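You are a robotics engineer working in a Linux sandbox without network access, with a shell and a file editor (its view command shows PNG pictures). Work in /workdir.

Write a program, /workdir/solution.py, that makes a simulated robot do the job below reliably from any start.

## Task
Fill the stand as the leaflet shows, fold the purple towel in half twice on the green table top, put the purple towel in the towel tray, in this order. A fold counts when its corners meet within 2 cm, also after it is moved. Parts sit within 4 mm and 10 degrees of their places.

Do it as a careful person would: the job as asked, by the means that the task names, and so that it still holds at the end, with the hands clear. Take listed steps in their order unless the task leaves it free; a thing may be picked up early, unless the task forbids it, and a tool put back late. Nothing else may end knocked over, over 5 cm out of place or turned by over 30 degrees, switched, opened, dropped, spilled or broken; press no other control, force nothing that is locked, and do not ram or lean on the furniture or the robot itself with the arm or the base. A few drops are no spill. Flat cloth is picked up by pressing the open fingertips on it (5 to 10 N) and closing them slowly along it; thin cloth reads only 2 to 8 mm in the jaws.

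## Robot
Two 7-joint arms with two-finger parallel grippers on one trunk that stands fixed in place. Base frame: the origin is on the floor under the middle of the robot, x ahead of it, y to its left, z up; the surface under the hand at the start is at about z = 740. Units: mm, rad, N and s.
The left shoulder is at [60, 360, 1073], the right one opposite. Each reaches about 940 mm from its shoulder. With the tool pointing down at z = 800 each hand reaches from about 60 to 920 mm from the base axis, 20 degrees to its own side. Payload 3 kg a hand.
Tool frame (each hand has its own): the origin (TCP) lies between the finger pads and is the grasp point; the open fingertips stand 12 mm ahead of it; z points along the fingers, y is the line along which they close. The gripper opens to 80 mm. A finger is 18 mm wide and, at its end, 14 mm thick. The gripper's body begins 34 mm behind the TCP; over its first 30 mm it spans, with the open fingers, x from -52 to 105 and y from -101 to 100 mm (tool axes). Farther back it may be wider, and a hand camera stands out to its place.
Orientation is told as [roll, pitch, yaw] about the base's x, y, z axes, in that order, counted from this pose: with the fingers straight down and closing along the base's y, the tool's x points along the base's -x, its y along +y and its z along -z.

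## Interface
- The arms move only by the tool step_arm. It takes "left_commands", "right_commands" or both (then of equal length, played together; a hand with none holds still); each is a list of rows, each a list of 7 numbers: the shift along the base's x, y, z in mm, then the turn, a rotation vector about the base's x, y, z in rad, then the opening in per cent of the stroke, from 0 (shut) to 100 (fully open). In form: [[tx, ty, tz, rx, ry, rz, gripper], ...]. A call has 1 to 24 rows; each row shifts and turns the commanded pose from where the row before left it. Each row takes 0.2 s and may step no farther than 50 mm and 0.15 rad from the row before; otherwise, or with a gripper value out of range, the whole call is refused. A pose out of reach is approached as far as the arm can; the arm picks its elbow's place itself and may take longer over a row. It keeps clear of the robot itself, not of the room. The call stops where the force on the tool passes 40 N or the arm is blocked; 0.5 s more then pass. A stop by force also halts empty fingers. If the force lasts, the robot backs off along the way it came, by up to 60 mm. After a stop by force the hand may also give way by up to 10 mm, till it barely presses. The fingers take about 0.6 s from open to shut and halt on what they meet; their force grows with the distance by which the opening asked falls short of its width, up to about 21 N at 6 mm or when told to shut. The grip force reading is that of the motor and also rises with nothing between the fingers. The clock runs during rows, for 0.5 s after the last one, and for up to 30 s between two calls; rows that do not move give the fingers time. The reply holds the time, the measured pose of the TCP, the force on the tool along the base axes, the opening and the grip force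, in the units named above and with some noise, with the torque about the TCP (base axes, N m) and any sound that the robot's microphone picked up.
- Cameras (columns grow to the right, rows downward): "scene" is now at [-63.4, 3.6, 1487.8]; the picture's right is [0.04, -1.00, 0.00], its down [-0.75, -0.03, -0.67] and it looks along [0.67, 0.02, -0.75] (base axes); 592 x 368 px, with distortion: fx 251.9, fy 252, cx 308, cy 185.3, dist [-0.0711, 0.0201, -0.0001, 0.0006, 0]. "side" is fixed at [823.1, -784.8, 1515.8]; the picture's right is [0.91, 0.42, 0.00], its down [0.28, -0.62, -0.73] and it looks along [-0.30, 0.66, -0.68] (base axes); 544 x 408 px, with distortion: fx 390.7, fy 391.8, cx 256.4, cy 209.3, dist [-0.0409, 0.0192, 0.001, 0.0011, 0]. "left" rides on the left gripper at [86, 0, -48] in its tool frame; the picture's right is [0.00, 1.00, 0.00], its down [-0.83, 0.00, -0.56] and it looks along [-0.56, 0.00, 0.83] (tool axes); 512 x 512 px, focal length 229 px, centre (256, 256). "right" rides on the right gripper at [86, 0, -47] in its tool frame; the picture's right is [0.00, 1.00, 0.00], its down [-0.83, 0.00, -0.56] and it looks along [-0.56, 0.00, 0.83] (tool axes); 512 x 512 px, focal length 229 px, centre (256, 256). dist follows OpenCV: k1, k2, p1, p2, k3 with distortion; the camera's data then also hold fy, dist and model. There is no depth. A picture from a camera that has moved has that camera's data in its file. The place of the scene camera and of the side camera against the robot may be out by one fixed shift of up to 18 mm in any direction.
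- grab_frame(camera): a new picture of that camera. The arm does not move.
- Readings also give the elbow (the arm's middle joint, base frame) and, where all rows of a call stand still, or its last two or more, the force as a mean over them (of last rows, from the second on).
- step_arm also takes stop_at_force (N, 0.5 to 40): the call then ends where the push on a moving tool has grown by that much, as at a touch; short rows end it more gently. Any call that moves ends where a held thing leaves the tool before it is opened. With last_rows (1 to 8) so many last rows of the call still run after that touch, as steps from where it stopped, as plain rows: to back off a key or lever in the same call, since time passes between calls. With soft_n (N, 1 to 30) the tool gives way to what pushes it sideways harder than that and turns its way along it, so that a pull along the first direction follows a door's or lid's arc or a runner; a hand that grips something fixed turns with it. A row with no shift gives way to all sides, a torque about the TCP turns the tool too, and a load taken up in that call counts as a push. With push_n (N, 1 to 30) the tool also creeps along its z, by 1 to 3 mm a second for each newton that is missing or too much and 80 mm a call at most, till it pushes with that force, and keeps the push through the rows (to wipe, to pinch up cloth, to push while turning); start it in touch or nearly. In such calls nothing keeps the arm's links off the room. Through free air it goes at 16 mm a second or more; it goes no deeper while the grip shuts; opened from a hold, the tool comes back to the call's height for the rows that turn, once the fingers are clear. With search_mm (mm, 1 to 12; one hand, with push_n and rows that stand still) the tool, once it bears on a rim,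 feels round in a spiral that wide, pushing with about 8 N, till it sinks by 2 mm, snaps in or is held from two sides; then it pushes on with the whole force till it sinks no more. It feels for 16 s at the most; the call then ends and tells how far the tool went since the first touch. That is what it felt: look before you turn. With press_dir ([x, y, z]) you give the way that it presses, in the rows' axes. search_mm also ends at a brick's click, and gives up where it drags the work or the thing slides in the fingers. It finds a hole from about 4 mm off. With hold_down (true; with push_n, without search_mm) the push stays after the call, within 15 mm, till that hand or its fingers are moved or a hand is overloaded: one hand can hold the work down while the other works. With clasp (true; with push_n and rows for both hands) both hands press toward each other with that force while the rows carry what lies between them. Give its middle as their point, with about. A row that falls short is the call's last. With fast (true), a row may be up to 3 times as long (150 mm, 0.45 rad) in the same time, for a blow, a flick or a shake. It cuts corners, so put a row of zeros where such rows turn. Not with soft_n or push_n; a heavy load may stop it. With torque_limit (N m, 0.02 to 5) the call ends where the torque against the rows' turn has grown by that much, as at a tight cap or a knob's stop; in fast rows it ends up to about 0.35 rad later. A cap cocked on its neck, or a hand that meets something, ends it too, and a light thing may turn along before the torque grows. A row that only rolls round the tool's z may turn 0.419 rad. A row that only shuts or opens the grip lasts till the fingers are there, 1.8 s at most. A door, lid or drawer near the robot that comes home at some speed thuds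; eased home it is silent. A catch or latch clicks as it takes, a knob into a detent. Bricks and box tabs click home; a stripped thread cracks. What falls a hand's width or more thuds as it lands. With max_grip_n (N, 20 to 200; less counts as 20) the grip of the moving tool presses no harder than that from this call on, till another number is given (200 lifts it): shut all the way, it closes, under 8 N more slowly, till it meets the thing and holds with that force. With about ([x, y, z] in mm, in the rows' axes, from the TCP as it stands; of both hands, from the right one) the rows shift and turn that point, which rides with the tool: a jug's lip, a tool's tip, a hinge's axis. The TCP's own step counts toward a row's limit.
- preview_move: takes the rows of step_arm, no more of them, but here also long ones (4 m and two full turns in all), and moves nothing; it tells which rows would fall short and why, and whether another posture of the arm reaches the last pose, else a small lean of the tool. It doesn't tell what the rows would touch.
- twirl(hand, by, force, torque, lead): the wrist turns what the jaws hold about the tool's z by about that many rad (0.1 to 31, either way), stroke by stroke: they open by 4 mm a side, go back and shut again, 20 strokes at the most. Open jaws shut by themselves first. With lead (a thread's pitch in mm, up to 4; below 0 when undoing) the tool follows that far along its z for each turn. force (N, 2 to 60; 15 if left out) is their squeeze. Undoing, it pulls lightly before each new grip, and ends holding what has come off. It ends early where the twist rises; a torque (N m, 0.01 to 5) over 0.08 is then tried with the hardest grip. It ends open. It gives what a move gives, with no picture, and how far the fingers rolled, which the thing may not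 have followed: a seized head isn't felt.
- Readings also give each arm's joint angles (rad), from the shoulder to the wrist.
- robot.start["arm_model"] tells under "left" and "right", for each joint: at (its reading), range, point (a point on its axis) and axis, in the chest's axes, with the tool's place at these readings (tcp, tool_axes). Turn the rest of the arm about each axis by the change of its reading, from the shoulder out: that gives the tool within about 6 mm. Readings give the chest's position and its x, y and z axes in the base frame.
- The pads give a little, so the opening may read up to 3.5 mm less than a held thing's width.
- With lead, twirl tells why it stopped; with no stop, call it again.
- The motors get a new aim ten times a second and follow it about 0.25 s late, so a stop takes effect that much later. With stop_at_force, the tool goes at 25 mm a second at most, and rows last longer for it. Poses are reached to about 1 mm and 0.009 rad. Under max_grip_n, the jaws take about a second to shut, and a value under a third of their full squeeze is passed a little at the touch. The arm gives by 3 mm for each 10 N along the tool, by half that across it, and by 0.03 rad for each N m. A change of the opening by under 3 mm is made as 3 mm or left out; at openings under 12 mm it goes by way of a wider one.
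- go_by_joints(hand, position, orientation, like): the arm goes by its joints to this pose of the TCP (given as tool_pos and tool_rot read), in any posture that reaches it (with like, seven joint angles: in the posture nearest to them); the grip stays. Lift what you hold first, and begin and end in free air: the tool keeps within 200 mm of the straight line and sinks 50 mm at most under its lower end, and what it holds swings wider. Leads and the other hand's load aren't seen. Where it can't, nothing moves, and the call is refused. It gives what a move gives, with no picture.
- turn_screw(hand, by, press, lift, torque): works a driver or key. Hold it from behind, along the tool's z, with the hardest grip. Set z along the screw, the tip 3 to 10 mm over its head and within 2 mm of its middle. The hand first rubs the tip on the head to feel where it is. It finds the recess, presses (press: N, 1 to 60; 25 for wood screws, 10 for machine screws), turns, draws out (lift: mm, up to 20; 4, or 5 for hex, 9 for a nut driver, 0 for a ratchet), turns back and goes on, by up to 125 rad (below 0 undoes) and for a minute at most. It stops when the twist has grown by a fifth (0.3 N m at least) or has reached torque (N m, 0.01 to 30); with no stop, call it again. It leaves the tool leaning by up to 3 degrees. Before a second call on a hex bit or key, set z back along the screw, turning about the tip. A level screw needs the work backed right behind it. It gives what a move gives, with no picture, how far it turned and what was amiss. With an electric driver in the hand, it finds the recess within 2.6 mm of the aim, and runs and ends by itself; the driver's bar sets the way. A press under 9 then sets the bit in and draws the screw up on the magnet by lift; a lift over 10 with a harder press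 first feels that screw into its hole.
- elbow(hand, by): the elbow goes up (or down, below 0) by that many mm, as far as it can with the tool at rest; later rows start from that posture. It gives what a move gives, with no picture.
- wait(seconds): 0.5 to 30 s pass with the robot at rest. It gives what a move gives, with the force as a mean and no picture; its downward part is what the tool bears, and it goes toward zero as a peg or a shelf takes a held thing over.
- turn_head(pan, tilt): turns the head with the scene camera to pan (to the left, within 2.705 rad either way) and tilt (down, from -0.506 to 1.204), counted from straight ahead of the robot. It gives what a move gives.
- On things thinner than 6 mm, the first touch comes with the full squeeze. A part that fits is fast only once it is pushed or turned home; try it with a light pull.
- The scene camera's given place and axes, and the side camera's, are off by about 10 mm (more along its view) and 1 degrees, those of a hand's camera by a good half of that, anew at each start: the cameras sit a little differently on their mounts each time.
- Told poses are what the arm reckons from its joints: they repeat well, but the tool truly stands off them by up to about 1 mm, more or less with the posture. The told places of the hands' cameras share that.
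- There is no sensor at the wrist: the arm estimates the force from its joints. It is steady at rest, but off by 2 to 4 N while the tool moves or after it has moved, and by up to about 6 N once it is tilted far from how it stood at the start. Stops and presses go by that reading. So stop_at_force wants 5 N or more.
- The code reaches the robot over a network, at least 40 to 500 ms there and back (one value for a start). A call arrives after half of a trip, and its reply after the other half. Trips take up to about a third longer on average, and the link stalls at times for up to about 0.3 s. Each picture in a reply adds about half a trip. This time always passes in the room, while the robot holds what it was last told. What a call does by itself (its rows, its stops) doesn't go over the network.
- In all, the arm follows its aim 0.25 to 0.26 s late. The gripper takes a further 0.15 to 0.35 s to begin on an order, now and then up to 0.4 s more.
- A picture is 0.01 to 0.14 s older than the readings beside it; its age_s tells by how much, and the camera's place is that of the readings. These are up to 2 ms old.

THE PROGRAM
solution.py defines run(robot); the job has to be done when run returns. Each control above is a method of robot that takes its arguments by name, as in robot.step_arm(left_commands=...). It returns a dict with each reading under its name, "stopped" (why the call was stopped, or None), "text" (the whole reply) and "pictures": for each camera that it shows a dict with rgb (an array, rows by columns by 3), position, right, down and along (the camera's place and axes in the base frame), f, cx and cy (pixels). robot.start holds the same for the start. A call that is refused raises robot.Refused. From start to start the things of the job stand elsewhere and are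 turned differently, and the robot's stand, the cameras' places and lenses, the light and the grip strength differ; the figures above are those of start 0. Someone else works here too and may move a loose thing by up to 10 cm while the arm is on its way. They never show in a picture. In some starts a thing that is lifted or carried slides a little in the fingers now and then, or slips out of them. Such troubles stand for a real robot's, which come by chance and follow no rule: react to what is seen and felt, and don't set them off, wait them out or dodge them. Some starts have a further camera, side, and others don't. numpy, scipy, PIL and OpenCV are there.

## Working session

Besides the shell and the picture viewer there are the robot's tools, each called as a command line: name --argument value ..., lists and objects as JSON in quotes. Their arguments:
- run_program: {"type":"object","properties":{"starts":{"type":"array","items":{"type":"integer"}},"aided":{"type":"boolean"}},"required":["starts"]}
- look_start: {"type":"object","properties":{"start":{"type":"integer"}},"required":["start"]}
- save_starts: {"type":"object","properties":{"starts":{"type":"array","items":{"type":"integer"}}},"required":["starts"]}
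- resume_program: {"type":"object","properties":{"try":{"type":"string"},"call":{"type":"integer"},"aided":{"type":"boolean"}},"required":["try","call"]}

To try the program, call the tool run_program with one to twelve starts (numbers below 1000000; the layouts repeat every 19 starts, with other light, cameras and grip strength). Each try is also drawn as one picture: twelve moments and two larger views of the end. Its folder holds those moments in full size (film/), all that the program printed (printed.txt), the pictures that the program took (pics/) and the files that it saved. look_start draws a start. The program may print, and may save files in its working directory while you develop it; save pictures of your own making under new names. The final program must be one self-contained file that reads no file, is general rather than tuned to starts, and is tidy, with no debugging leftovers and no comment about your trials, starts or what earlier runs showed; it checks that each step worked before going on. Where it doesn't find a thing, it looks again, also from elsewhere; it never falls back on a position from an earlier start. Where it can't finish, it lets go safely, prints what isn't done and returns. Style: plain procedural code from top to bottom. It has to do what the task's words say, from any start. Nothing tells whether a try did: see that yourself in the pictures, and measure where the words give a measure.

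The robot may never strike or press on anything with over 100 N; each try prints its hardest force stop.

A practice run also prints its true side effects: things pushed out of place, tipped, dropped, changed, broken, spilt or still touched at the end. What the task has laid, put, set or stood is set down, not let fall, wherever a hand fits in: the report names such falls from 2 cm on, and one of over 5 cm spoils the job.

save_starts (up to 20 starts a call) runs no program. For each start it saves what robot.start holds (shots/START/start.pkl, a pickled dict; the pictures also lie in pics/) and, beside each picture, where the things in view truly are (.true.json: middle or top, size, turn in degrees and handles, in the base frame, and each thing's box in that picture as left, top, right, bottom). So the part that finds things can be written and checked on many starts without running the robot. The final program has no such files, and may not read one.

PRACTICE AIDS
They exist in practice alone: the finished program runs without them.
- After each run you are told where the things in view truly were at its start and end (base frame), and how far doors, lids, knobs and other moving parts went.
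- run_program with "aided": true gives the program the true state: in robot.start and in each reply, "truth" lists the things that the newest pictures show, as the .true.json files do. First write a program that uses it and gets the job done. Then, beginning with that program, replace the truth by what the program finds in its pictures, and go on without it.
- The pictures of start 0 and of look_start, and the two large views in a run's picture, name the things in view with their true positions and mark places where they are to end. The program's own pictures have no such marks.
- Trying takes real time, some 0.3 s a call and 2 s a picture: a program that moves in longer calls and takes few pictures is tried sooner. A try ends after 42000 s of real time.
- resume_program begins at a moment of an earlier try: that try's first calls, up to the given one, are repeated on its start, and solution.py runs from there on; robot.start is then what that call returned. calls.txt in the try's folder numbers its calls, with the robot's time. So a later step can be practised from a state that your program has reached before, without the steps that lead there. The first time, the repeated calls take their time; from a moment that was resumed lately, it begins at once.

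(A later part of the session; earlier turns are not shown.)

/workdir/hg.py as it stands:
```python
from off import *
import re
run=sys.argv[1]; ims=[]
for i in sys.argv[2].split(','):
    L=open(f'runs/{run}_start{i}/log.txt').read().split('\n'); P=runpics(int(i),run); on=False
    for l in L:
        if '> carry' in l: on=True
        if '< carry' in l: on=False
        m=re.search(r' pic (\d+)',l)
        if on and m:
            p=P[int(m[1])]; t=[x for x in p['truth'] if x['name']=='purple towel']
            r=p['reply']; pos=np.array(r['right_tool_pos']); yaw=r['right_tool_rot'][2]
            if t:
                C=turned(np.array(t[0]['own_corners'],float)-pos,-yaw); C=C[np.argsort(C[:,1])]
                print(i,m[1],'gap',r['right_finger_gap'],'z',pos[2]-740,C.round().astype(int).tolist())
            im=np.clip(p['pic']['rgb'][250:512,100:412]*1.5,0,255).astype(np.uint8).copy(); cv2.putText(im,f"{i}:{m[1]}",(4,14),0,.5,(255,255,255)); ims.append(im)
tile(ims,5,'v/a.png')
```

run_program --starts '[101,106,115,114,116,118,103,109,110,111,119,121]' --aided true

```text
start 101: the program ran to its end; ended at 1154 s after 508 calls; force stops 0; side effects: none; picture: runs/049_start101/film.png
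truly, at the start (base frame, mm): guest stand middle [654.0, 565.0, 751.0], turned 111.0 degrees; guest beaker middle [582.0, 288.0, 778.0], turned -163.0 degrees; small shampoo bottle middle [635.0, 189.0, 778.0], turned 136.0 degrees; small bath foam bottle middle [763.0, 279.0, 778.0], turned 1.0 degrees; small lotion bottle middle [501.0, 472.0, 778.0], turned -7.0 degrees; guest soap middle [429.0, 442.0, 751.0], turned -175.0 degrees; purple towel middle [590.0, 2.0, 761.0], its own corners [[482.0, -41.0, 743.0], [569.0, -79.0, 749.0], [741.0, -75.0, 743.0], [504.0, -30.0, 801.0]], 26% lying open; green table top top [715.0, 50.0, 740.0], turned -90.0 degrees; towel tray top [606.0, -257.0, 744.0], turned -115.0 degrees; towel tray middle [606.0, -257.0, 752.0], turned -115.0 degrees
truly, at the end (base frame, mm): guest stand middle [654.0, 565.0, 751.0], turned 111.0 degrees; guest beaker middle [595.0, 542.0, 784.0], turned -127.0 degrees; small shampoo bottle middle [675.0, 527.0, 784.0], turned 13.0 degrees; small bath foam bottle middle [660.0, 567.0, 784.0], turned -83.0 degrees; small lotion bottle middle [646.0, 608.0, 784.0], turned -83.0 degrees; guest soap middle [714.0, 590.0, 757.0], turned 111.0 degrees; purple towel middle [479.0, 178.0, 746.0], its own corners [[541.0, 432.0, 743.0], [508.0, 362.0, 743.0], [406.0, -76.0, 743.0], [629.0, -9.0, 749.0]], 71% lying open; green table top top [715.0, 50.0, 740.0], turned -90.0 degrees; towel tray top [606.0, -257.0, 744.0], turned -115.0 degrees; towel tray middle [606.0, -257.0, 752.0], turned -115.0 degrees
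RuntimeError('time cap')

start 106: the program ran to its end; ended at 870 s after 425 calls; force stops 1, the hardest at 40 N; side effects: none; picture: runs/049_start106/film.png
truly, at the start (base frame, mm): guest stand middle [526.0, 491.0, 751.0], turned 123.0 degrees; guest beaker middle [577.0, 168.0, 778.0], turned 138.0 degrees; small shampoo bottle middle [579.0, 44.0, 778.0], turned 18.0 degrees; small bath foam bottle middle [447.0, 130.0, 778.0], turned 0.0 degrees; small lotion bottle middle [349.0, 294.0, 778.0], turned 117.0 degrees; guest soap middle [293.0, 432.0, 751.0], turned 61.0 degrees; purple towel middle [505.0, -19.0, 762.0], its own corners [[388.0, -28.0, 743.0], [464.0, -88.0, 747.0], [631.0, -124.0, 743.0], [415.0, -30.0, 801.0]], 27% lying open; green table top top [565.0, 0.0, 740.0], turned -90.0 degrees; towel tray top [466.0, -246.0, 744.0], turned -87.0 degrees; towel tray middle [466.0, -246.0, 752.0], turned -87.0 degrees; guest stand leaflet middle [757.0, 350.0, 873.0], turned -90.0 degrees
truly, at the end (base frame, mm): guest stand middle [526.0, 490.0, 751.0], turned 122.0 degrees; guest beaker middle [473.0, 456.0, 784.0], turned -178.0 degrees; small shampoo bottle middle [555.0, 457.0, 784.0], turned 95.0 degrees; small bath foam bottle middle [532.0, 493.0, 784.0], turned 63.0 degrees; small lotion bottle middle [510.0, 530.0, 784.0], turned 164.0 degrees; guest soap middle [581.0, 524.0, 757.0], turned 122.0 degrees; purple towel middle [459.0, -256.0, 756.0], its own corners [[354.0, -305.0, 747.0], [336.0, -307.0, 747.0], [338.0, -311.0, 756.0], [348.0, -301.0, 764.0]], 27% lying open; green table top top [565.0, 0.0, 740.0], turned -90.0 degrees; towel tray top [466.0, -246.0, 744.0], turned -87.0 degrees

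start 115: the program ran to its end; ended at 866 s after 408 calls; force stops 0; side effects: none; picture: runs/049_start115/film.png
truly, at the start (base frame, mm): guest stand middle [527.0, 441.0, 751.0], turned -114.0 degrees; guest beaker middle [437.0, 192.0, 778.0], turned 94.0 degrees; small shampoo bottle middle [330.0, 216.0, 778.0], turned 102.0 degrees; small bath foam bottle middle [260.0, 142.0, 778.0], turned -73.0 degrees; small lotion bottle middle [553.0, 171.0, 778.0], turned 123.0 degrees; guest soap middle [258.0, 316.0, 751.0], turned -96.0 degrees; purple towel middle [488.0, -20.0, 760.0], its own corners [[371.0, -45.0, 743.0], [452.0, -91.0, 747.0], [630.0, -122.0, 743.0], [400.0, -33.0, 804.0]], 27% lying open; green table top top [565.0, 0.0, 740.0], turned -90.0 degrees; towel tray top [429.0, -271.0, 744.0], turned -113.0 degrees; guest stand leaflet middle [805.0, 355.0, 873.0], turned -85.0 degrees; towel tray middle [429.0, -271.0, 752.0], turned -113.0 degrees
truly, at the end (base frame, mm): guest stand middle [527.0, 441.0, 751.0], turned -114.0 degrees; guest beaker middle [586.0, 416.0, 784.0], turned 117.0 degrees; small shampoo bottle middle [539.0, 484.0, 784.0], turned 153.0 degrees; small bath foam bottle middle [521.0, 444.0, 784.0], turned 105.0 degrees; small lotion bottle middle [505.0, 404.0, 784.0], turned 107.0 degrees; guest soap middle [468.0, 468.0, 757.0], turned -114.0 degrees; purple towel middle [429.0, -258.0, 755.0], its own corners [[346.0, -173.0, 747.0], [332.0, -171.0, 751.0], [330.0, -166.0, 757.0], [350.0, -166.0, 763.0]], 27% lying open; green table top top [565.0, 0.0, 740.0], turned -90.0 degrees; towel tray top [429.0, -271.0, 744.0], turned -113.0 degrees; towel tray middle [429.0, -271.0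, 752.0], turned -113.0 degrees

start 114: the program ran to its end; ended at 1150 s after 500 calls; force stops 0; side effects: guest towel is still touched; picture: runs/049_start114/film.png
truly, at the start (base frame, mm): guest stand middle [621.0, 357.0, 751.0], turned -34.0 degrees; guest beaker middle [516.0, 108.0, 778.0], turned -171.0 degrees; small shampoo bottle middle [479.0, 258.0, 778.0], turned 31.0 degrees; small bath foam bottle middle [402.0, 232.0, 778.0], turned 41.0 degrees; small lotion bottle middle [478.0, 12.0, 778.0], turned -44.0 degrees; guest soap middle [617.0, 87.0, 751.0], turned 84.0 degrees; purple towel middle [623.0, -148.0, 761.0], its own corners [[509.0, -176.0, 743.0], [607.0, -242.0, 752.0], [782.0, -231.0, 743.0], [541.0, -181.0, 800.0]], 27% lying open; green table top top [715.0, -100.0, 740.0], turned -90.0 degrees; towel tray top [656.0, -424.0, 744.0], turned -77.0 degrees; towel tray middle [656.0, -424.0, 752.0], turned -77.0 degrees; guest stand leaflet middle [883.0, 141.0, 873.0], turned -81.0 degrees
truly, at the end (base frame, mm): guest stand middle [621.0, 357.0, 751.0], turned -34.0 degrees; guest beaker middle [657.0, 409.0, 784.0], turned -126.0 degrees; small shampoo bottle middle [582.0, 375.0, 784.0], turned 53.0 degrees; small bath foam bottle middle [618.0, 350.0, 784.0], turned 22.0 degrees; small lotion bottle middle [653.0, 327.0, 784.0], turned -12.0 degrees; guest soap middle [583.0, 305.0, 757.0], turned 146.0 degrees; purple towel middle [609.0, -43.0, 752.0], its own corners [[664.0, 133.0, 749.0], [571.0, 25.0, 743.0], [444.0, -218.0, 747.0], [683.0, -239.0, 743.0]], 45% lying open; green table top top [715.0, -100.0, 740.0], turned -90.0 degrees; towel tray top [657.0, -424.0, 744.0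], turned -77.0 degrees; towel tray middle [657.0, -424.0, 752.0], turned -77.0 degrees; guest stand leaflet middle [883.0, 141.0, 873.0], turned -81.0 degrees
RuntimeError('time cap')

start 116: the program ran to its end; ended at 1158 s after 525 calls; force stops 0; side effects: guest towel is still touched; picture: runs/049_start116/film.png
truly, at the start (base frame, mm): guest stand middle [627.0, 390.0, 751.0], turned 35.0 degrees; guest beaker middle [691.0, 15.0, 778.0], turned -153.0 degrees; small shampoo bottle middle [539.0, 35.0, 778.0], turned -157.0 degrees; small bath foam bottle middle [491.0, 101.0, 778.0], turned -105.0 degrees; small lotion bottle middle [565.0, 182.0, 778.0], turned -109.0 degrees; guest soap middle [444.0, 198.0, 751.0], turned 31.0 degrees; purple towel middle [632.0, -106.0, 763.0], its own corners [[521.0, -160.0, 743.0], [632.0, -199.0, 767.0], [789.0, -146.0, 743.0], [570.0, -166.0, 793.0]], 26% lying open; green table top top [715.0, -100.0, 740.0], turned -90.0 degrees; towel tray top [603.0, -534.0, 744.0], turned -117.0 degrees; towel tray middle [603.0, -534.0, 752.0], turned -117.0 degrees; guest stand leaflet middle [912.0, 212.0, 873.0], turned -97.0 degrees
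truly, at the end (base frame, mm): guest stand middle [628.0, 390.0, 751.0], turned 35.0 degrees; guest beaker middle [593.0, 442.0, 784.0], turned -122.0 degrees; small shampoo bottle middle [596.0, 360.0, 784.0], turned -120.0 degrees; small bath foam bottle middle [632.0, 385.0, 784.0], turned -130.0 degrees; small lotion bottle middle [667.0, 407.0, 784.0], turned -30.0 degrees; guest soap middle [664.0, 336.0, 757.0], turned 34.0 degrees; purple towel middle [465.0, -14.0, 746.0], its own corners [[439.0, 232.0, 768.0], [611.0, 183.0, 745.0], [520.0, -263.0, 743.0], [460.0, -215.0, 749.0]], 70% lying open; green table top top [715.0, -100.0, 740.0], turned -90.0 degrees; towel tray top [603.0, -534.0, 744.0], turned -117.0 degrees; towel tray middle [603.0, -534.0, 752.0], turned -117.0 degrees
RuntimeError('time cap')

start 118: the program ran to its end; ended at 1152 s after 473 calls; force stops 0; side effects: guest towel is still touched; picture: runs/049_start118/film.png
truly, at the start (base frame, mm): guest stand middle [578.0, 378.0, 751.0], turned -13.0 degrees; guest beaker middle [391.0, 271.0, 778.0], turned 52.0 degrees; small shampoo bottle middle [376.0, 72.0, 778.0], turned 101.0 degrees; small bath foam bottle middle [383.0, 347.0, 778.0], turned -101.0 degrees; small lotion bottle middle [444.0, 75.0, 778.0], turned 68.0 degrees; guest soap middle [648.0, 208.0, 751.0], turned -84.0 degrees; purple towel middle [554.0, -137.0, 761.0], its own corners [[435.0, -151.0, 743.0], [514.0, -206.0, 749.0], [685.0, -244.0, 743.0], [466.0, -152.0, 802.0]], 26% lying open; green table top top [665.0, -100.0, 740.0], turned -90.0 degrees; towel tray top [618.0, -536.0, 744.0], turned -106.0 degrees; guest stand leaflet middle [878.0, 249.0, 873.0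], turned -94.0 degrees
truly, at the end (base frame, mm): guest stand middle [578.0, 378.0, 751.0], turned -13.0 degrees; guest beaker middle [593.0, 440.0, 784.0], turned 62.0 degrees; small shampoo bottle middle [534.0, 381.0, 784.0], turned 146.0 degrees; small bath foam bottle middle [576.0, 373.0, 784.0], turned -117.0 degrees; small lotion bottle middle [619.0, 363.0, 784.0], turned 118.0 degrees; guest soap middle [563.0, 316.0, 757.0], turned 167.0 degrees; purple towel middle [474.0, -126.0, 765.0], its own corners [[524.0, -50.0, 743.0], [404.0, -174.0, 748.0], [462.0, -62.0, 764.0], [358.0, -127.0, 751.0]], 17% lying open; green table top top [665.0, -100.0, 740.0], turned -90.0 degrees; towel tray top [618.0, -536.0, 744.0], turned -106.0 degrees; towel tray middle [618.0, -536.0, 752.0], turned -106.0 degrees
RuntimeError('time cap')

start 103: the program ran to its end; ended at 902 s after 414 calls; force stops 0; side effects: none; picture: runs/049_start103/film.png
truly, at the start (base frame, mm): guest stand middle [643.0, 337.0, 751.0], turned 160.0 degrees; guest beaker middle [607.0, 0.0, 778.0], turned 20.0 degrees; small shampoo bottle middle [703.0, -7.0, 778.0], turned 166.0 degrees; small bath foam bottle middle [520.0, 157.0, 778.0], turned 169.0 degrees; small lotion bottle middle [391.0, 87.0, 778.0], turned -9.0 degrees; guest soap middle [418.0, 226.0, 751.0], turned -68.0 degrees; purple towel middle [528.0, -115.0, 760.0], its own corners [[413.0, -144.0, 743.0], [502.0, -189.0, 747.0], [666.0, -224.0, 743.0], [442.0, -147.0, 795.0]], 27% lying open; green table top top [665.0, -100.0, 740.0], turned -90.0 degrees; towel tray top [556.0, -452.0, 744.0], turned -82.0 degrees; guest stand leaflet middle [900.0, 245.0, 873.0], turned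 -96.0 degrees; towel tray middle [556.0, -452.0, 752.0], turned -82.0 degrees
truly, at the end (base frame, mm): guest stand middle [644.0, 338.0, 751.0], turned 160.0 degrees; guest beaker middle [623.0, 278.0, 784.0], turned 22.0 degrees; small shampoo bottle middle [687.0, 330.0, 784.0], turned -110.0 degrees; small bath foam bottle middle [646.0, 344.0, 784.0], turned -93.0 degrees; small lotion bottle middle [605.0, 359.0, 784.0], turned 39.0 degrees; guest soap middle [666.0, 400.0, 757.0], turned 160.0 degrees; purple towel middle [561.0, -459.0, 756.0], its own corners [[679.0, -510.0, 747.0], [692.0, -475.0, 756.0], [679.0, -509.0, 754.0], [676.0, -504.0, 764.0]], 27% lying open; green table top top [665.0, -100.0, 740.0], turned -90.0 degrees; towel tray top [556.0, -452.0, 744.0], turned -82.0 degrees; towel tray middle [556.0, -452.0, 752.0], turned -82.0 degrees

start 109: the program ran to its end; ended at 866 s after 361 calls; force stops 0; side effects: none; picture: runs/049_start109/film.png
truly, at the start (base frame, mm): guest stand middle [663.0, 394.0, 751.0], turned 8.0 degrees; guest beaker middle [618.0, 178.0, 778.0], turned 121.0 degrees; small shampoo bottle middle [525.0, 288.0, 778.0], turned -18.0 degrees; small bath foam bottle middle [500.0, 374.0, 778.0], turned -17.0 degrees; small lotion bottle middle [465.0, 505.0, 778.0], turned -40.0 degrees; guest soap middle [467.0, 192.0, 751.0], turned -87.0 degrees; purple towel middle [556.0, -87.0, 761.0], its own corners [[461.0, -153.0, 743.0], [559.0, -178.0, 764.0], [688.0, -157.0, 744.0], [501.0, -161.0, 786.0]], 26% lying open; green table top top [665.0, 0.0, 740.0], turned -90.0 degrees; towel tray top [512.0, -415.0, 744.0], turned -87.0 degrees; towel tray middle [512.0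, -415.0, 752.0], turned -87.0 degrees
truly, at the end (base frame, mm): guest stand middle [663.0, 394.0, 751.0], turned 8.0 degrees; guest beaker middle [653.0, 458.0, 784.0], turned 144.0 degrees; small shampoo bottle middle [620.0, 383.0, 784.0], turned -55.0 degrees; small bath foam bottle middle [663.0, 388.0, 784.0], turned -5.0 degrees; small lotion bottle middle [707.0, 395.0, 784.0], turned -20.0 degrees; guest soap middle [674.0, 329.0, 757.0], turned 9.0 degrees; purple towel middle [504.0, -409.0, 756.0], its own corners [[395.0, -363.0, 747.0], [376.0, -359.0, 751.0], [381.0, -358.0, 758.0], [399.0, -363.0, 767.0]], 27% lying open; green table top top [665.0, 0.0, 740.0], turned -90.0 degrees; towel tray top [512.0, -415.0, 744.0], turned -87.0 degrees; towel tray middle [512.0, -415.0, 752.0], turned -87.0 degrees

start 110: the program ran to its end; ended at 1151 s after 498 calls; force stops 0; side effects: guest towel is still touched; picture: runs/049_start110/film.png
truly, at the start (base frame, mm): guest stand middle [602.0, 351.0, 751.0], turned -101.0 degrees; guest beaker middle [634.0, 189.0, 778.0], turned 41.0 degrees; small shampoo bottle middle [612.0, -38.0, 778.0], turned -111.0 degrees; small bath foam bottle middle [431.0, 120.0, 778.0], turned 130.0 degrees; small lotion bottle middle [634.0, 33.0, 778.0], turned -171.0 degrees; guest soap middle [491.0, 204.0, 751.0], turned 105.0 degrees; purple towel middle [592.0, -145.0, 762.0], its own corners [[489.0, -209.0, 743.0], [591.0, -234.0, 766.0], [743.0, -191.0, 743.0], [532.0, -211.0, 798.0]], 25% lying open; green table top top [665.0, -150.0, 740.0], turned -90.0 degrees; towel tray top [613.0, -576.0, 744.0], turned -72.0 degrees; guest stand leaflet middle [838.0, 179.0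, 873.0], turned -94.0 degrees
truly, at the end (base frame, mm): guest stand middle [602.0, 351.0, 751.0], turned -101.0 degrees; guest beaker middle [663.0, 338.0, 784.0], turned 64.0 degrees; small shampoo bottle middle [603.0, 394.0, 784.0], turned -75.0 degrees; small bath foam bottle middle [595.0, 352.0, 784.0], turned 150.0 degrees; small lotion bottle middle [587.0, 310.0, 784.0], turned -178.0 degrees; guest soap middle [536.0, 364.0, 757.0], turned 79.0 degrees; purple towel middle [477.0, 105.0, 753.0], its own corners [[528.0, 214.0, 743.0], [544.0, 223.0, 745.0], [538.0, 221.0, 758.0], [524.0, 200.0, 766.0]], 26% lying open; green table top top [665.0, -150.0, 740.0], turned -90.0 degrees; towel tray top [613.0, -576.0, 744.0], turned -72.0 degrees; guest stand leaflet middle [838.0, 179.0, 873.0], turned -94.0 degrees
RuntimeError('time cap')

start 111: the program ran to its end; ended at 975 s after 460 calls; force stops 0; side effects: none; picture: runs/049_start111/film.png
truly, at the start (base frame, mm): guest stand middle [574.0, 473.0, 751.0], turned 146.0 degrees; guest beaker middle [628.0, 104.0, 778.0], turned 12.0 degrees; small shampoo bottle middle [607.0, 198.0, 778.0], turned 25.0 degrees; small bath foam bottle middle [383.0, 168.0, 778.0], turned 1.0 degrees; small lotion bottle middle [388.0, 444.0, 778.0], turned -44.0 degrees; guest soap middle [415.0, 284.0, 751.0], turned 54.0 degrees; purple towel middle [497.0, -61.0, 762.0], its own corners [[399.0, -107.0, 743.0], [506.0, -156.0, 762.0], [653.0, -125.0, 743.0], [432.0, -110.0, 802.0]], 27% lying open; green table top top [665.0, -50.0, 740.0], turned -90.0 degrees; towel tray top [613.0, -491.0, 744.0], turned -94.0 degrees; towel tray middle [613.0, -491.0, 752.0], turned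 -94.0 degrees; guest stand leaflet middle [847.0, 249.0, 873.0], turned -85.0 degrees
truly, at the end (base frame, mm): guest stand middle [574.0, 473.0, 751.0], turned 146.0 degrees; guest beaker middle [538.0, 421.0, 784.0], turned 53.0 degrees; small shampoo bottle middle [613.0, 454.0, 784.0], turned 83.0 degrees; small bath foam bottle middle [578.0, 478.0, 784.0], turned 89.0 degrees; small lotion bottle middle [542.0, 503.0, 784.0], turned -57.0 degrees; guest soap middle [611.0, 527.0, 757.0], turned 146.0 degrees; purple towel middle [615.0, -501.0, 756.0], its own corners [[723.0, -573.0, 747.0], [743.0, -536.0, 756.0], [718.0, -569.0, 754.0], [720.0, -563.0, 764.0]], 28% lying open; green table top top [665.0, -50.0, 740.0], turned -90.0 degrees; towel tray top [613.0, -491.0, 744.0], turned -94.0 degrees; towel tray middle [613.0, -491.0, 752.0], turned -94.0 degrees

start 119: the program ran to its end; ended at 1151 s after 498 calls; force stops 0; side effects: none; picture: runs/049_start119/film.png
truly, at the start (base frame, mm): guest stand middle [643.0, 361.0, 751.0], turned -130.0 degrees; guest beaker middle [573.0, 32.0, 778.0], turned -73.0 degrees; small shampoo bottle middle [551.0, 128.0, 778.0], turned -109.0 degrees; small bath foam bottle middle [614.0, 216.0, 778.0], turned 81.0 degrees; small lotion bottle middle [667.0, 65.0, 778.0], turned -18.0 degrees; guest soap middle [759.0, 23.0, 751.0], turned -76.0 degrees; purple towel middle [608.0, -73.0, 761.0], its own corners [[505.0, -95.0, 743.0], [595.0, -151.0, 747.0], [764.0, -139.0, 743.0], [532.0, -111.0, 805.0]], 25% lying open; green table top top [765.0, -100.0, 740.0], turned -90.0 degrees; towel tray top [668.0, -394.0, 744.0], turned -63.0 degrees; towel tray middle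 [668.0, -394.0, 752.0], turned -63.0 degrees; guest stand leaflet middle [944.0, 233.0, 873.0], turned -95.0 degrees
truly, at the end (base frame, mm): guest stand middle [645.0, 365.0, 751.0], turned -129.0 degrees; guest beaker middle [694.0, 328.0, 784.0], turned -25.0 degrees; small shampoo bottle middle [667.0, 404.0, 784.0], turned -72.0 degrees; small bath foam bottle middle [639.0, 369.0, 784.0], turned 76.0 degrees; small lotion bottle middle [613.0, 337.0, 784.0], turned 93.0 degrees; guest soap middle [593.0, 406.0, 757.0], turned -129.0 degrees; purple towel middle [680.0, -403.0, 755.0], its own corners [[800.0, -395.0, 747.0], [813.0, -386.0, 752.0], [808.0, -383.0, 758.0], [798.0, -384.0, 768.0]], 27% lying open; green table top top [765.0, -100.0, 740.0], turned -90.0 degrees; towel tray top [668.0, -394.0, 744.0], turned -63.0 degrees; towel tray middle [668.0, -394.0, 752.0], turned -63.0 degrees
RuntimeError('time cap')

start 121: the program ran to its end; ended at 989 s after 467 calls; force stops 0; side effects: none; picture: runs/049_start121/film.png
truly, at the start (base frame, mm): guest stand middle [486.0, 325.0, 751.0], turned -177.0 degrees; guest beaker middle [642.0, 44.0, 778.0], turned 149.0 degrees; small shampoo bottle middle [474.0, 31.0, 778.0], turned -89.0 degrees; small bath foam bottle middle [537.0, 160.0, 778.0], turned -161.0 degrees; small lotion bottle middle [557.0, 103.0, 778.0], turned 53.0 degrees; guest soap middle [336.0, 172.0, 751.0], turned -2.0 degrees; purple towel middle [474.0, -114.0, 760.0], its own corners [[361.0, -149.0, 743.0], [448.0, -188.0, 748.0], [615.0, -205.0, 743.0], [388.0, -136.0, 803.0]], 27% lying open; green table top top [615.0, -100.0, 740.0], turned -90.0 degrees; towel tray top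 [498.0, -409.0, 744.0], turned -69.0 degrees; towel tray middle [498.0, -409.0, 752.0], turned -69.0 degrees; guest stand leaflet middle [826.0, 183.0, 873.0], turned -90.0 degrees
truly, at the end (base frame, mm): guest stand middle [486.0, 325.0, 751.0], turned -177.0 degrees; guest beaker middle [489.0, 262.0, 784.0], turned -102.0 degrees; small shampoo bottle middle [529.0, 334.0, 784.0], turned -91.0 degrees; small bath foam bottle middle [487.0, 332.0, 784.0], turned -102.0 degrees; small lotion bottle middle [444.0, 330.0, 784.0], turned 116.0 degrees; guest soap middle [484.0, 389.0, 757.0], turned 3.0 degrees; purple towel middle [485.0, -401.0, 756.0], its own corners [[354.0, -410.0, 747.0], [377.0, -370.0, 750.0], [356.0, -408.0, 758.0], [353.0, -390.0, 749.0]], 28% lying open; green table top top [615.0, -100.0, 740.0], turned -90.0 degrees; towel tray top [498.0, -409.0, 744.0], turned -69.0 degrees; towel tray middle [498.0, -409.0, 752.0], turned -69.0 degrees
```

```bash
cd /workdir; S=101,106,115,114,116,118,103,109,110,111,119,121; python3 fe.py 049 $S | cut -c1-180; python3 hg.py 049 $S | cut -c1-150
```

```text
101 [334] fold_l 133x465 r20 g4.6/4.6>4.3/4.3  [2, 3] d=[-14, 22] [1, 0] d=[-8, -18]
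101 [386] fold_l 261x448 r23 g1.0/4.0>4.0  [2, 3] d=[-16, 1] [0, 1] d=[-3, 1]
106 [236] fold_l 266x442 r11 g7.6/8.5>0.0/0.0 LEFT  [0, 1] d=[-15, 4] [2, 3] d=[-12, 1]
106 [265] fold_l 263x446 r22 g4.6/0.0>4.6  [0, 1] d=[-9, 5] [2, 3] d=[-14, 1]
106 [309] fold_l 138x464 r18 g4.0/7.6>3.8/3.9  [1, 0] d=[14, 12] [2, 3] d=[14, -13]
106 [327] fold_c 142x229 r9 g7.3>6.3  order [3, 2, 1, 0] along [107, 113, 114, 103] across [61, 71, 69, 54] z [20, 14, 8, 3] MAX 20
106 [357] carry_ 142x230 r9 g14.5>13.8  order [3, 2, 0, 1] along [105, 112, 99, 117] across [58, 69, 63, 68] z [24, 16, 7, 7] MAX 19
115 [211] fold_l 129x444 r27 g3.1/7.0>2.8/2.6  [2, 3] d=[25, 15] [1, 0] d=[1, -7]
115 [256] fold_l 136x465 r19 g7.1/7.9>4.1/4.6  [3, 2] d=[8, -20] [0, 1] d=[-4, 20]
115 [301] fold_l 138x457 r13 g7.3/7.0>3.7/3.7  [2, 3] d=[2, -11] [1, 0] d=[4, 4]
115 [315] fold_c 138x230 r8 g13.0>6.6  order [3, 2, 1, 0] along [100, 116, 113, 108] across [68, 66, 65, 61] z [21, 20, 10, 3] MAX 16
115 [346] carry_ 139x232 r10 g16.0>14.8  order [3, 2, 1, 0] along [99, 117, 116, 102] across [70, 67, 63, 65] z [24, 19, 11, 7] MAX 18
114 [175] fold_l 136x466 r19 g14.5/14.2>5.7/4.6 LEFT  [3, 2] d=[16, -22] [0, 1] d=[13, 41]
114 [189] fold_c 144x231 r15 g10.1>7.0  order [2, 3, 0, 1] along [101, 99, 122, 82] across [53, 71, 57, 44] z [29, 17, 4, 2] MAX 42
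114 [212] carry_ 143x235 r14 g14.3>12.3  order [2, 3, 0, 1] along [104, 103, 127, 104] across [49, 72, 54, 67] z [25, 14, 8, 7] MAX 30
114 [324] fold_l 136x467 r20 g7.3/8.1>4.4/4.4  [3, 2] d=[-9, -22] [0, 1] d=[-25, 20]
116 [305] fold_l 138x452 r20 g3.2/4.3>2.9/4.1  [2, 3] d=[6, -8] [1, 0] d=[8, 6]
116 [456] fold_l 135x461 r20 g4.9/7.5>4.6/4.3  [3, 2] d=[-4, -13] [1, 0] d=[19, -16]
118 [168] fold_l 261x444 r34 g3.8/8.6>3.8 LEFT  [2, 3] d=[-5, 11] [1, 0] d=[21, -8]
118 [213] fold_l 260x446 r19 g2.6/8.0>2.6 LEFT  [2, 3] d=[-13, 3] [1, 0] d=[13, -1]
118 [244] fold_l 264x446 r26 g3.8/0.0>3.8  [2, 3] d=[-10, 3] [1, 0] d=[21, 0]
103 [285] fold_l 261x446 r17 g0.0/5.1>5.1  [2, 3] d=[9, -6] [1, 0] d=[-1, 6]
103 [315] fold_l 135x465 r18 g3.0/4.3>2.7/4.1  [3, 2] d=[-10, 19] [1, 0] d=[-25, 17]
103 [328] fold_c 140x233 r17 g7.3>5.9  order [3, 2, 1, 0] along [95, 98, 121, 103] across [61, 73, 47, 71] z [20, 13, 8, 3] MAX 35
103 [351] carry_ 145x232 r15 g12.7>12.2  order [3, 1, 2, 0] along [102, 125, 103, 103] across [60, 42, 70, 72] z [24, 16, 15, 7] MAX 37
109 [211] fold_l 134x467 r20 g8.4/8.7>4.6/4.6  [3, 2] d=[-10, -20] [0, 1] d=[-21, 18]
109 [269] fold_l 139x459 r16 g8.4/4.3>3.8/4.1  [2, 3] d=[10, -8] [1, 0] d=[14, 10]
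109 [282] fold_c 140x231 r7 g10.7>9.0  order [3, 2, 1, 0] along [96, 109, 115, 106] across [60, 67, 68, 54] z [23, 16, 12, 3] MAX 20
109 [305] carry_ 143x231 r8 g15.7>13.6  order [3, 2, 1, 0] along [96, 112, 117, 100] across [59, 68, 67, 61] z [28, 18, 11, 7] MAX 23
110 [413] fold_l 134x464 r22 g4.1/4.3>3.8/4.3  [3, 2] d=[16, -22] [0, 1] d=[-24, 21]
110 [457] fold_l 138x455 r12 g4.3/5.5>4.1/5.0  [2, 3] d=[11, -6] [1, 0] d=[16, 8]
110 [470] fold_c 140x230 r9 g8.5>4.5  order [3, 2, 1, 0] along [95, 113, 115, 108] across [49, 65, 71, 55] z [24, 15, 5, 3] MAX 30
111 [321] fold_l 265x447 r8 g8.0/0.0>0.0 LEFT  [2, 3] d=[-7, -3] [0, 1] d=[-3, -5]
111 [337] fold_l 257x445 r40 g7.2/8.0>4.8 LEFT  [2, 3] d=[-16, -1] [0, 1] d=[-24, 2]
111 [368] fold_l 138x465 r18 g3.8/4.2>3.6/4.0  [2, 3] d=[6, -20] [1, 0] d=[-32, 19]
111 [381] fold_c 145x235 r16 g8.8>6.6  order [3, 2, 1, 0] along [96, 92, 122, 102] across [67, 73, 43, 74] z [22, 14, 5, 4] MAX 42
111 [404] carry_ 145x235 r16 g13.4>12.6  order [3, 2, 1, 0] along [100, 98, 125, 104] across [61, 68, 38, 74] z [27, 16, 15, 7] MAX 41
119 [169] fold_l 266x447 r23 g4.0/0.0>4.0  [3, 2] d=[7, -11] [1, 0] d=[22, -7]
119 [255] fold_l 266x449 r24 g10.4/11.2>4.0 LEFT  [3, 2] d=[6, -8] [1, 0] d=[23, -4]
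119 [350] fold_l 156x405 r26 g4.0/2.6>3.8 LEFT  [3, 2] d=[46, -7] [0, 1] d=[-61, 43]
119 [410] fold_l 137x458 r12 g4.0/3.8>4.0/3.4  [2, 3] d=[6, -2] [1, 0] d=[13, 4]
119 [423] fold_c 139x228 r12 g9.4>6.2  order [3, 2, 1, 0] along [99, 112, 107, 105] across [63, 64, 73, 60] z [24, 17, 13, 3] MAX 13
119 [455] carry_ 142x228 r7 g14.4>12.4  order [3, 2, 1, 0] along [101, 111, 113, 97] across [60, 65, 72, 70] z [28, 19, 13, 7] MAX 17
121 [357] fold_l 132x464 r17 g4.6/4.8>4.6/4.8  [3, 2] d=[18, -21] [1, 0] d=[14, -25]
121 [370] fold_c 139x232 r11 g7.4>7.0  order [2, 3, 1, 0] along [116, 111, 93, 117] across [56, 73, 67, 53] z [19, 8, 6, 4] MAX 28
121 [393] carry_ 140x225 r8 g14.3>12.4  order [2, 3, 1, 0] along [118, 114, 87, 122] across [44, 63, 70, 45] z [20, 9, 8, 7] MAX 43
106 74 gap 14.2 z 240.0 [[38, -21, -9], [39, -17, 7], [30, -8, -10], [28, 8, 37]]
115 77 gap 15.2 z 239.29999999999995 [[34, -6, 37], [33, 6, -13], [34, 11, -10], [30, 19, -2]]
114 57 gap 12.7 z 238.10000000000002 [[26, 0, 34], [48, 10, 27], [30, 14, -16], [27, 19, -15]]
103 70 gap 12.4 z 239.39999999999998 [[31, -16, 32], [48, 5, 29], [19, 12, -21], [39, 19, -14]]
109 65 gap 13.6 z 238.0 [[30, -24, 26], [48, 10, 36], [31, 11, -12], [30, 27, -8]]
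111 89 gap 12.8 z 236.89999999999998 [[32, -19, 32], [47, -2, 25], [15, 15, -19], [44, 19, -13]]
119 89 gap 13.2 z 237.29999999999995 [[27, -2, 35], [33, 9, -12], [33, 13, 8], [40, 14, -1]]
121 86 gap 12.8 z 240.60000000000002 [[38, 1, -2], [30, 7, -12], [26, 12, 7], [41, 17, 9]]
```

```bash
cd /workdir && for s in 101 106 115 114 116 118 103 109 110 111 119 121; do echo == $s; tr -s ' ' < runs/049_start$s/log.txt | awk '/outer_tips/{printf "%s", $0; getline; printf "%s", $0; getline; print; next} /CHECK|top_tip|felt_height|VERDICT|AFTER|NO SHOT|DONE/{print}' | sed -e 's/^\[[0-9]*\] //' -e 's/ 0\.[0-9]s$//' -e 's/^\([0-9]*\)\/[0-9]* /\1 /' | awk '/felt_height/{printf "h%s ", $4; next} /top_tip|outer_tips|VERDICT/{$1=""; printf "%s ", $0; next} /AFTER/{print ""} {print}' | cut -c1-220; done
```

```text
== 101
 _fas(bot, scene); log('DONE ONCE')
== 106
730 CHECK 0 [[-7, -4], [4, 3], [2, 4], [-13, -8]] z [20, 14, 8, 3] MAX 19.7
 = outer_tips [[2.5 2.5] [1.5 3.5] [1.5 3.5]]  = top_tip [-7.5 -2. ] h763.00 h765.20  VERDICT False 
754 AFTER [] [[-6, -5], [3, 2], [2, 3], [-13, -9]] z [20, 14, 8, 3] MAX 19.3
800 CHECK 1 [[-10, -6], [2, 1], [-4, -12], [1, 6]] z [24, 16, 7, 7] MAX 19.1
 = outer_tips [[0.5 7. ] [0. 7.5] [0. 7.5]]  = top_tip [-9. -4.] h766.70 h768.90  VERDICT False h769.50 h768.30 h767.10 h765.70 h762.40 
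856 AFTER [769.5 768.3 767.1 765.7 762.4] [[-9, -6], [3, 2], [-6, -13], [-1, 4]] z [24, 16, 7, 7] MAX 18.1
856 DONE ONCE
== 115
725 CHECK 0 [[3, -11], [1, 5], [0, 2], [-4, -2]] z [21, 20, 10, 3] MAX 15.8
 = outer_tips [[ 0. 4.5] [-0.5 5. ] [-1.5 5.5]]  = top_tip [ 2.5 -10.5] h764.10 h765.80  VERDICT True 
760 AFTER [] [[4, -10], [1, 5], [1, 2], [-4, -2]] z [21, 18, 10, 3] MAX 15.6
797 CHECK 1 [[5, -13], [2, 5], [-2, 4], [1, -10]] z [24, 19, 11, 7] MAX 18.2
 = outer_tips [[2.5 3.5] [1.5 5. ] [1.5 5. ]]  = top_tip [ 6. -11.5] h768.00 h769.60  VERDICT True h768.80 h767.10 h764.60 
842 AFTER [768.8 767.1 764.6] [[10, -13], [5, 6], [1, 3], [2, -11]] z [23, 17, 11, 7] MAX 20.0
842 DONE ONCE
== 114
414 CHECK 0 [[-15, -10], [3, -12], [-11, 11], [-24, -29]] z [29, 17, 4, 2] MAX 42.4
 = outer_tips [[ 3.5 -14.5] [-11. 10. ] [-11. 10. ]]  = top_tip [-17. -13.]  VERDICT False 
429 AFTER [] [[-15, -10], [3, -12], [-11, 11], [-24, -29]] z [29, 17, 4, 2] MAX 42.4
470 CHECK 1 [[-19, -9], [4, -11], [-14, 13], [-1, -10]] z [25, 14, 8, 7] MAX 30.2
 = outer_tips [[ 5.5 -13.5] [-12.5 12. ] [-13.5 12.5]]  = top_tip [-17. -8.5]  VERDICT False h768.10 h766.00 h765.50 h762.90 h759.30 
521 AFTER [768.1 766. 765.5 762.9 759.3] [[-15, -4], [6, -8], [-11, 16], [2, -9]] z [26, 16, 8, 7] MAX 29.4
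521 DONE ONCE
 if _D['t'] < 740: _fas(bot, scene); log('DONE TWICE')
== 116
 _fas(bot, scene); log('DONE ONCE')
== 118
 _fas(bot, scene); log('DONE ONCE')
== 103
774 CHECK 0 [[-6, -18], [6, -15], [-20, 8], [4, -10]] z [20, 13, 8, 3] MAX 34.7
 = outer_tips [[ 7. -16.5] [ 3. -10.5] [-21. 8. ]]  = top_tip [ -4. -29.5]  VERDICT False 
789 AFTER [] [[-6, -18], [6, -15], [-20, 8], [4, -10]] z [20, 13, 8, 3] MAX 34.7
830 CHECK 1 [[-9, -11], [-26, 12], [2, -9], [4, -9]] z [24, 16, 15, 7] MAX 37.2
 = outer_tips [[ 4. -10.5] [ 3.5 -9.5] [-26. 12. ]]  = top_tip [ -6.5 -12. ]  VERDICT False h769.70 h767.10 h766.40 h766.00 h764.70 
876 AFTER [769.7 767.1 766.4 766. 764.7] [[-1, -8], [-26, 13], [4, -6], [5, -7]] z [24, 16, 14, 7] MAX 37.3
876 DONE ONCE
== 109
730 CHECK 0 [[-5, -15], [1, -3], [3, 3], [-12, -6]] z [23, 16, 12, 3] MAX 20.2
 = outer_tips [[2.5 2.5] [2.5 2.5] [1.5 3. ]]  = top_tip [ -7. -16.5]  VERDICT False 
748 AFTER [] [[-5, -15], [1, -3], [3, 3], [-12, -6]] z [23, 16, 12, 3] MAX 20.2
794 CHECK 1 [[-8, -16], [0, 0], [0, 5], [-7, -12]] z [28, 18, 11, 7] MAX 22.6
 = outer_tips [[-1. 5.5] [-1.5 6. ] [-1.5 6. ]]  = top_tip [-10.5 -16.5]  VERDICT False h769.00 h767.20 h766.10 h764.00 h762.70 
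846 AFTER [769. 767.2 766.1 764. 762.7] [[-9, -17], [-1, 0], [-1, 5], [-8, -13]] z [27, 18, 11, 7] MAX 23.3
846 DONE ONCE
== 110
1124 CHECK 0 [[-17, -16], [-1, 2], [5, 4], [-11, -3]] z [24, 15, 5, 3] MAX 29.7
 = outer_tips [[5.5 3. ] [5. 3.5] [5. 3.5]]  = top_tip [-16. -16.]  VERDICT False 
1138 AFTER [] [[-17, -16], [-1, 2], [5, 4], [-11, -3]] z [24, 15, 5, 3] MAX 29.7
 _fas(bot, scene); log('DONE ONCE')
== 111
857 CHECK 0 [[-2, -17], [4, -21], [-25, 9], [5, -12]] z [22, 14, 5, 4] MAX 42.4
 = outer_tips [[ 6. -13.5] [ 5. -12.5] [-25. 8. ]]  = top_tip [ -0.5 -18. ]  VERDICT False 
871 AFTER [] [[-2, -17], [4, -21], [-25, 9], [5, -12]] z [22, 14, 5, 4] MAX 42.4
911 CHECK 1 [[-7, -14], [1, -16], [-29, 11], [6, -10]] z [27, 16, 15, 7] MAX 41.2
 = outer_tips [[ 6.5 -10.5] [ 5.5 -9.5] [-28. 9. ]]  = top_tip [ -7. -14.]  VERDICT False h768.70 h765.70 h765.00 h764.60 h763.20 
956 AFTER [768.7 765.7 765. 764.6 763.2] [[-3, -11], [-29, 13], [3, -13], [7, -8]] z [24, 16, 14, 7] MAX 42.1
956 DONE ONCE
== 119
1031 CHECK 0 [[-3, -11], [-1, 2], [7, -3], [-6, -5]] z [24, 17, 13, 3] MAX 13.5
 = outer_tips [[ 7.5 -2.5] [ 7. -2. ] [ 7. -2. ]]  = top_tip [ -3.5 -10.5] h763.60 h765.60  VERDICT False 
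1066 AFTER [] [[-3, -9], [0, 3], [7, -2], [-6, -5]] z [24, 16, 13, 3] MAX 13.6
1101 CHECK 1 [[-6, -9], [-1, 1], [6, 3], [4, -14]] z [28, 19, 13, 7] MAX 17.1
 = outer_tips [[5. 3. ] [4.5 3.5] [3.5 4. ]]  = top_tip [-6.5 -7.5] h767.20 h770.00  VERDICT False h770.00 h768.60 h767.50  _fas(bot, scene); log('DONE ONCE')
hscene, h1734, 
== 121
846 CHECK 0 [[-9, 4], [8, -2], [2, -20], [-12, 5]] z [19, 8, 6, 4] MAX 28.2
 = outer_tips [[ 8.5 -2. ] [ 8. -1.5] [ 8. -1.5]]  = top_tip [-9. 4.5]  VERDICT False 
861 AFTER [] [[-9, 4], [8, -2], [2, -20], [-12, 5]] z [19, 8, 6, 4] MAX 28.2
911 CHECK 1 [[-22, 9], [-3, 6], [4, -22], [-20, 13]] z [20, 9, 8, 7] MAX 42.5
 = outer_tips [[-1. 4.5] [-1.5 5. ] [-2.5 5.5]]  = top_tip [-18.5 10. ] h766.80 h771.10  VERDICT False h769.40 h767.70 h766.40 h764.60 h764.50 
969 AFTER [769.4 767.7 766.4 764.6 764.5] [[-20, 12], [6, -23], [-2, 7], [-20, 15]] z [18, 10, 9, 7] MAX 46.1
969 DONE ONCE
```

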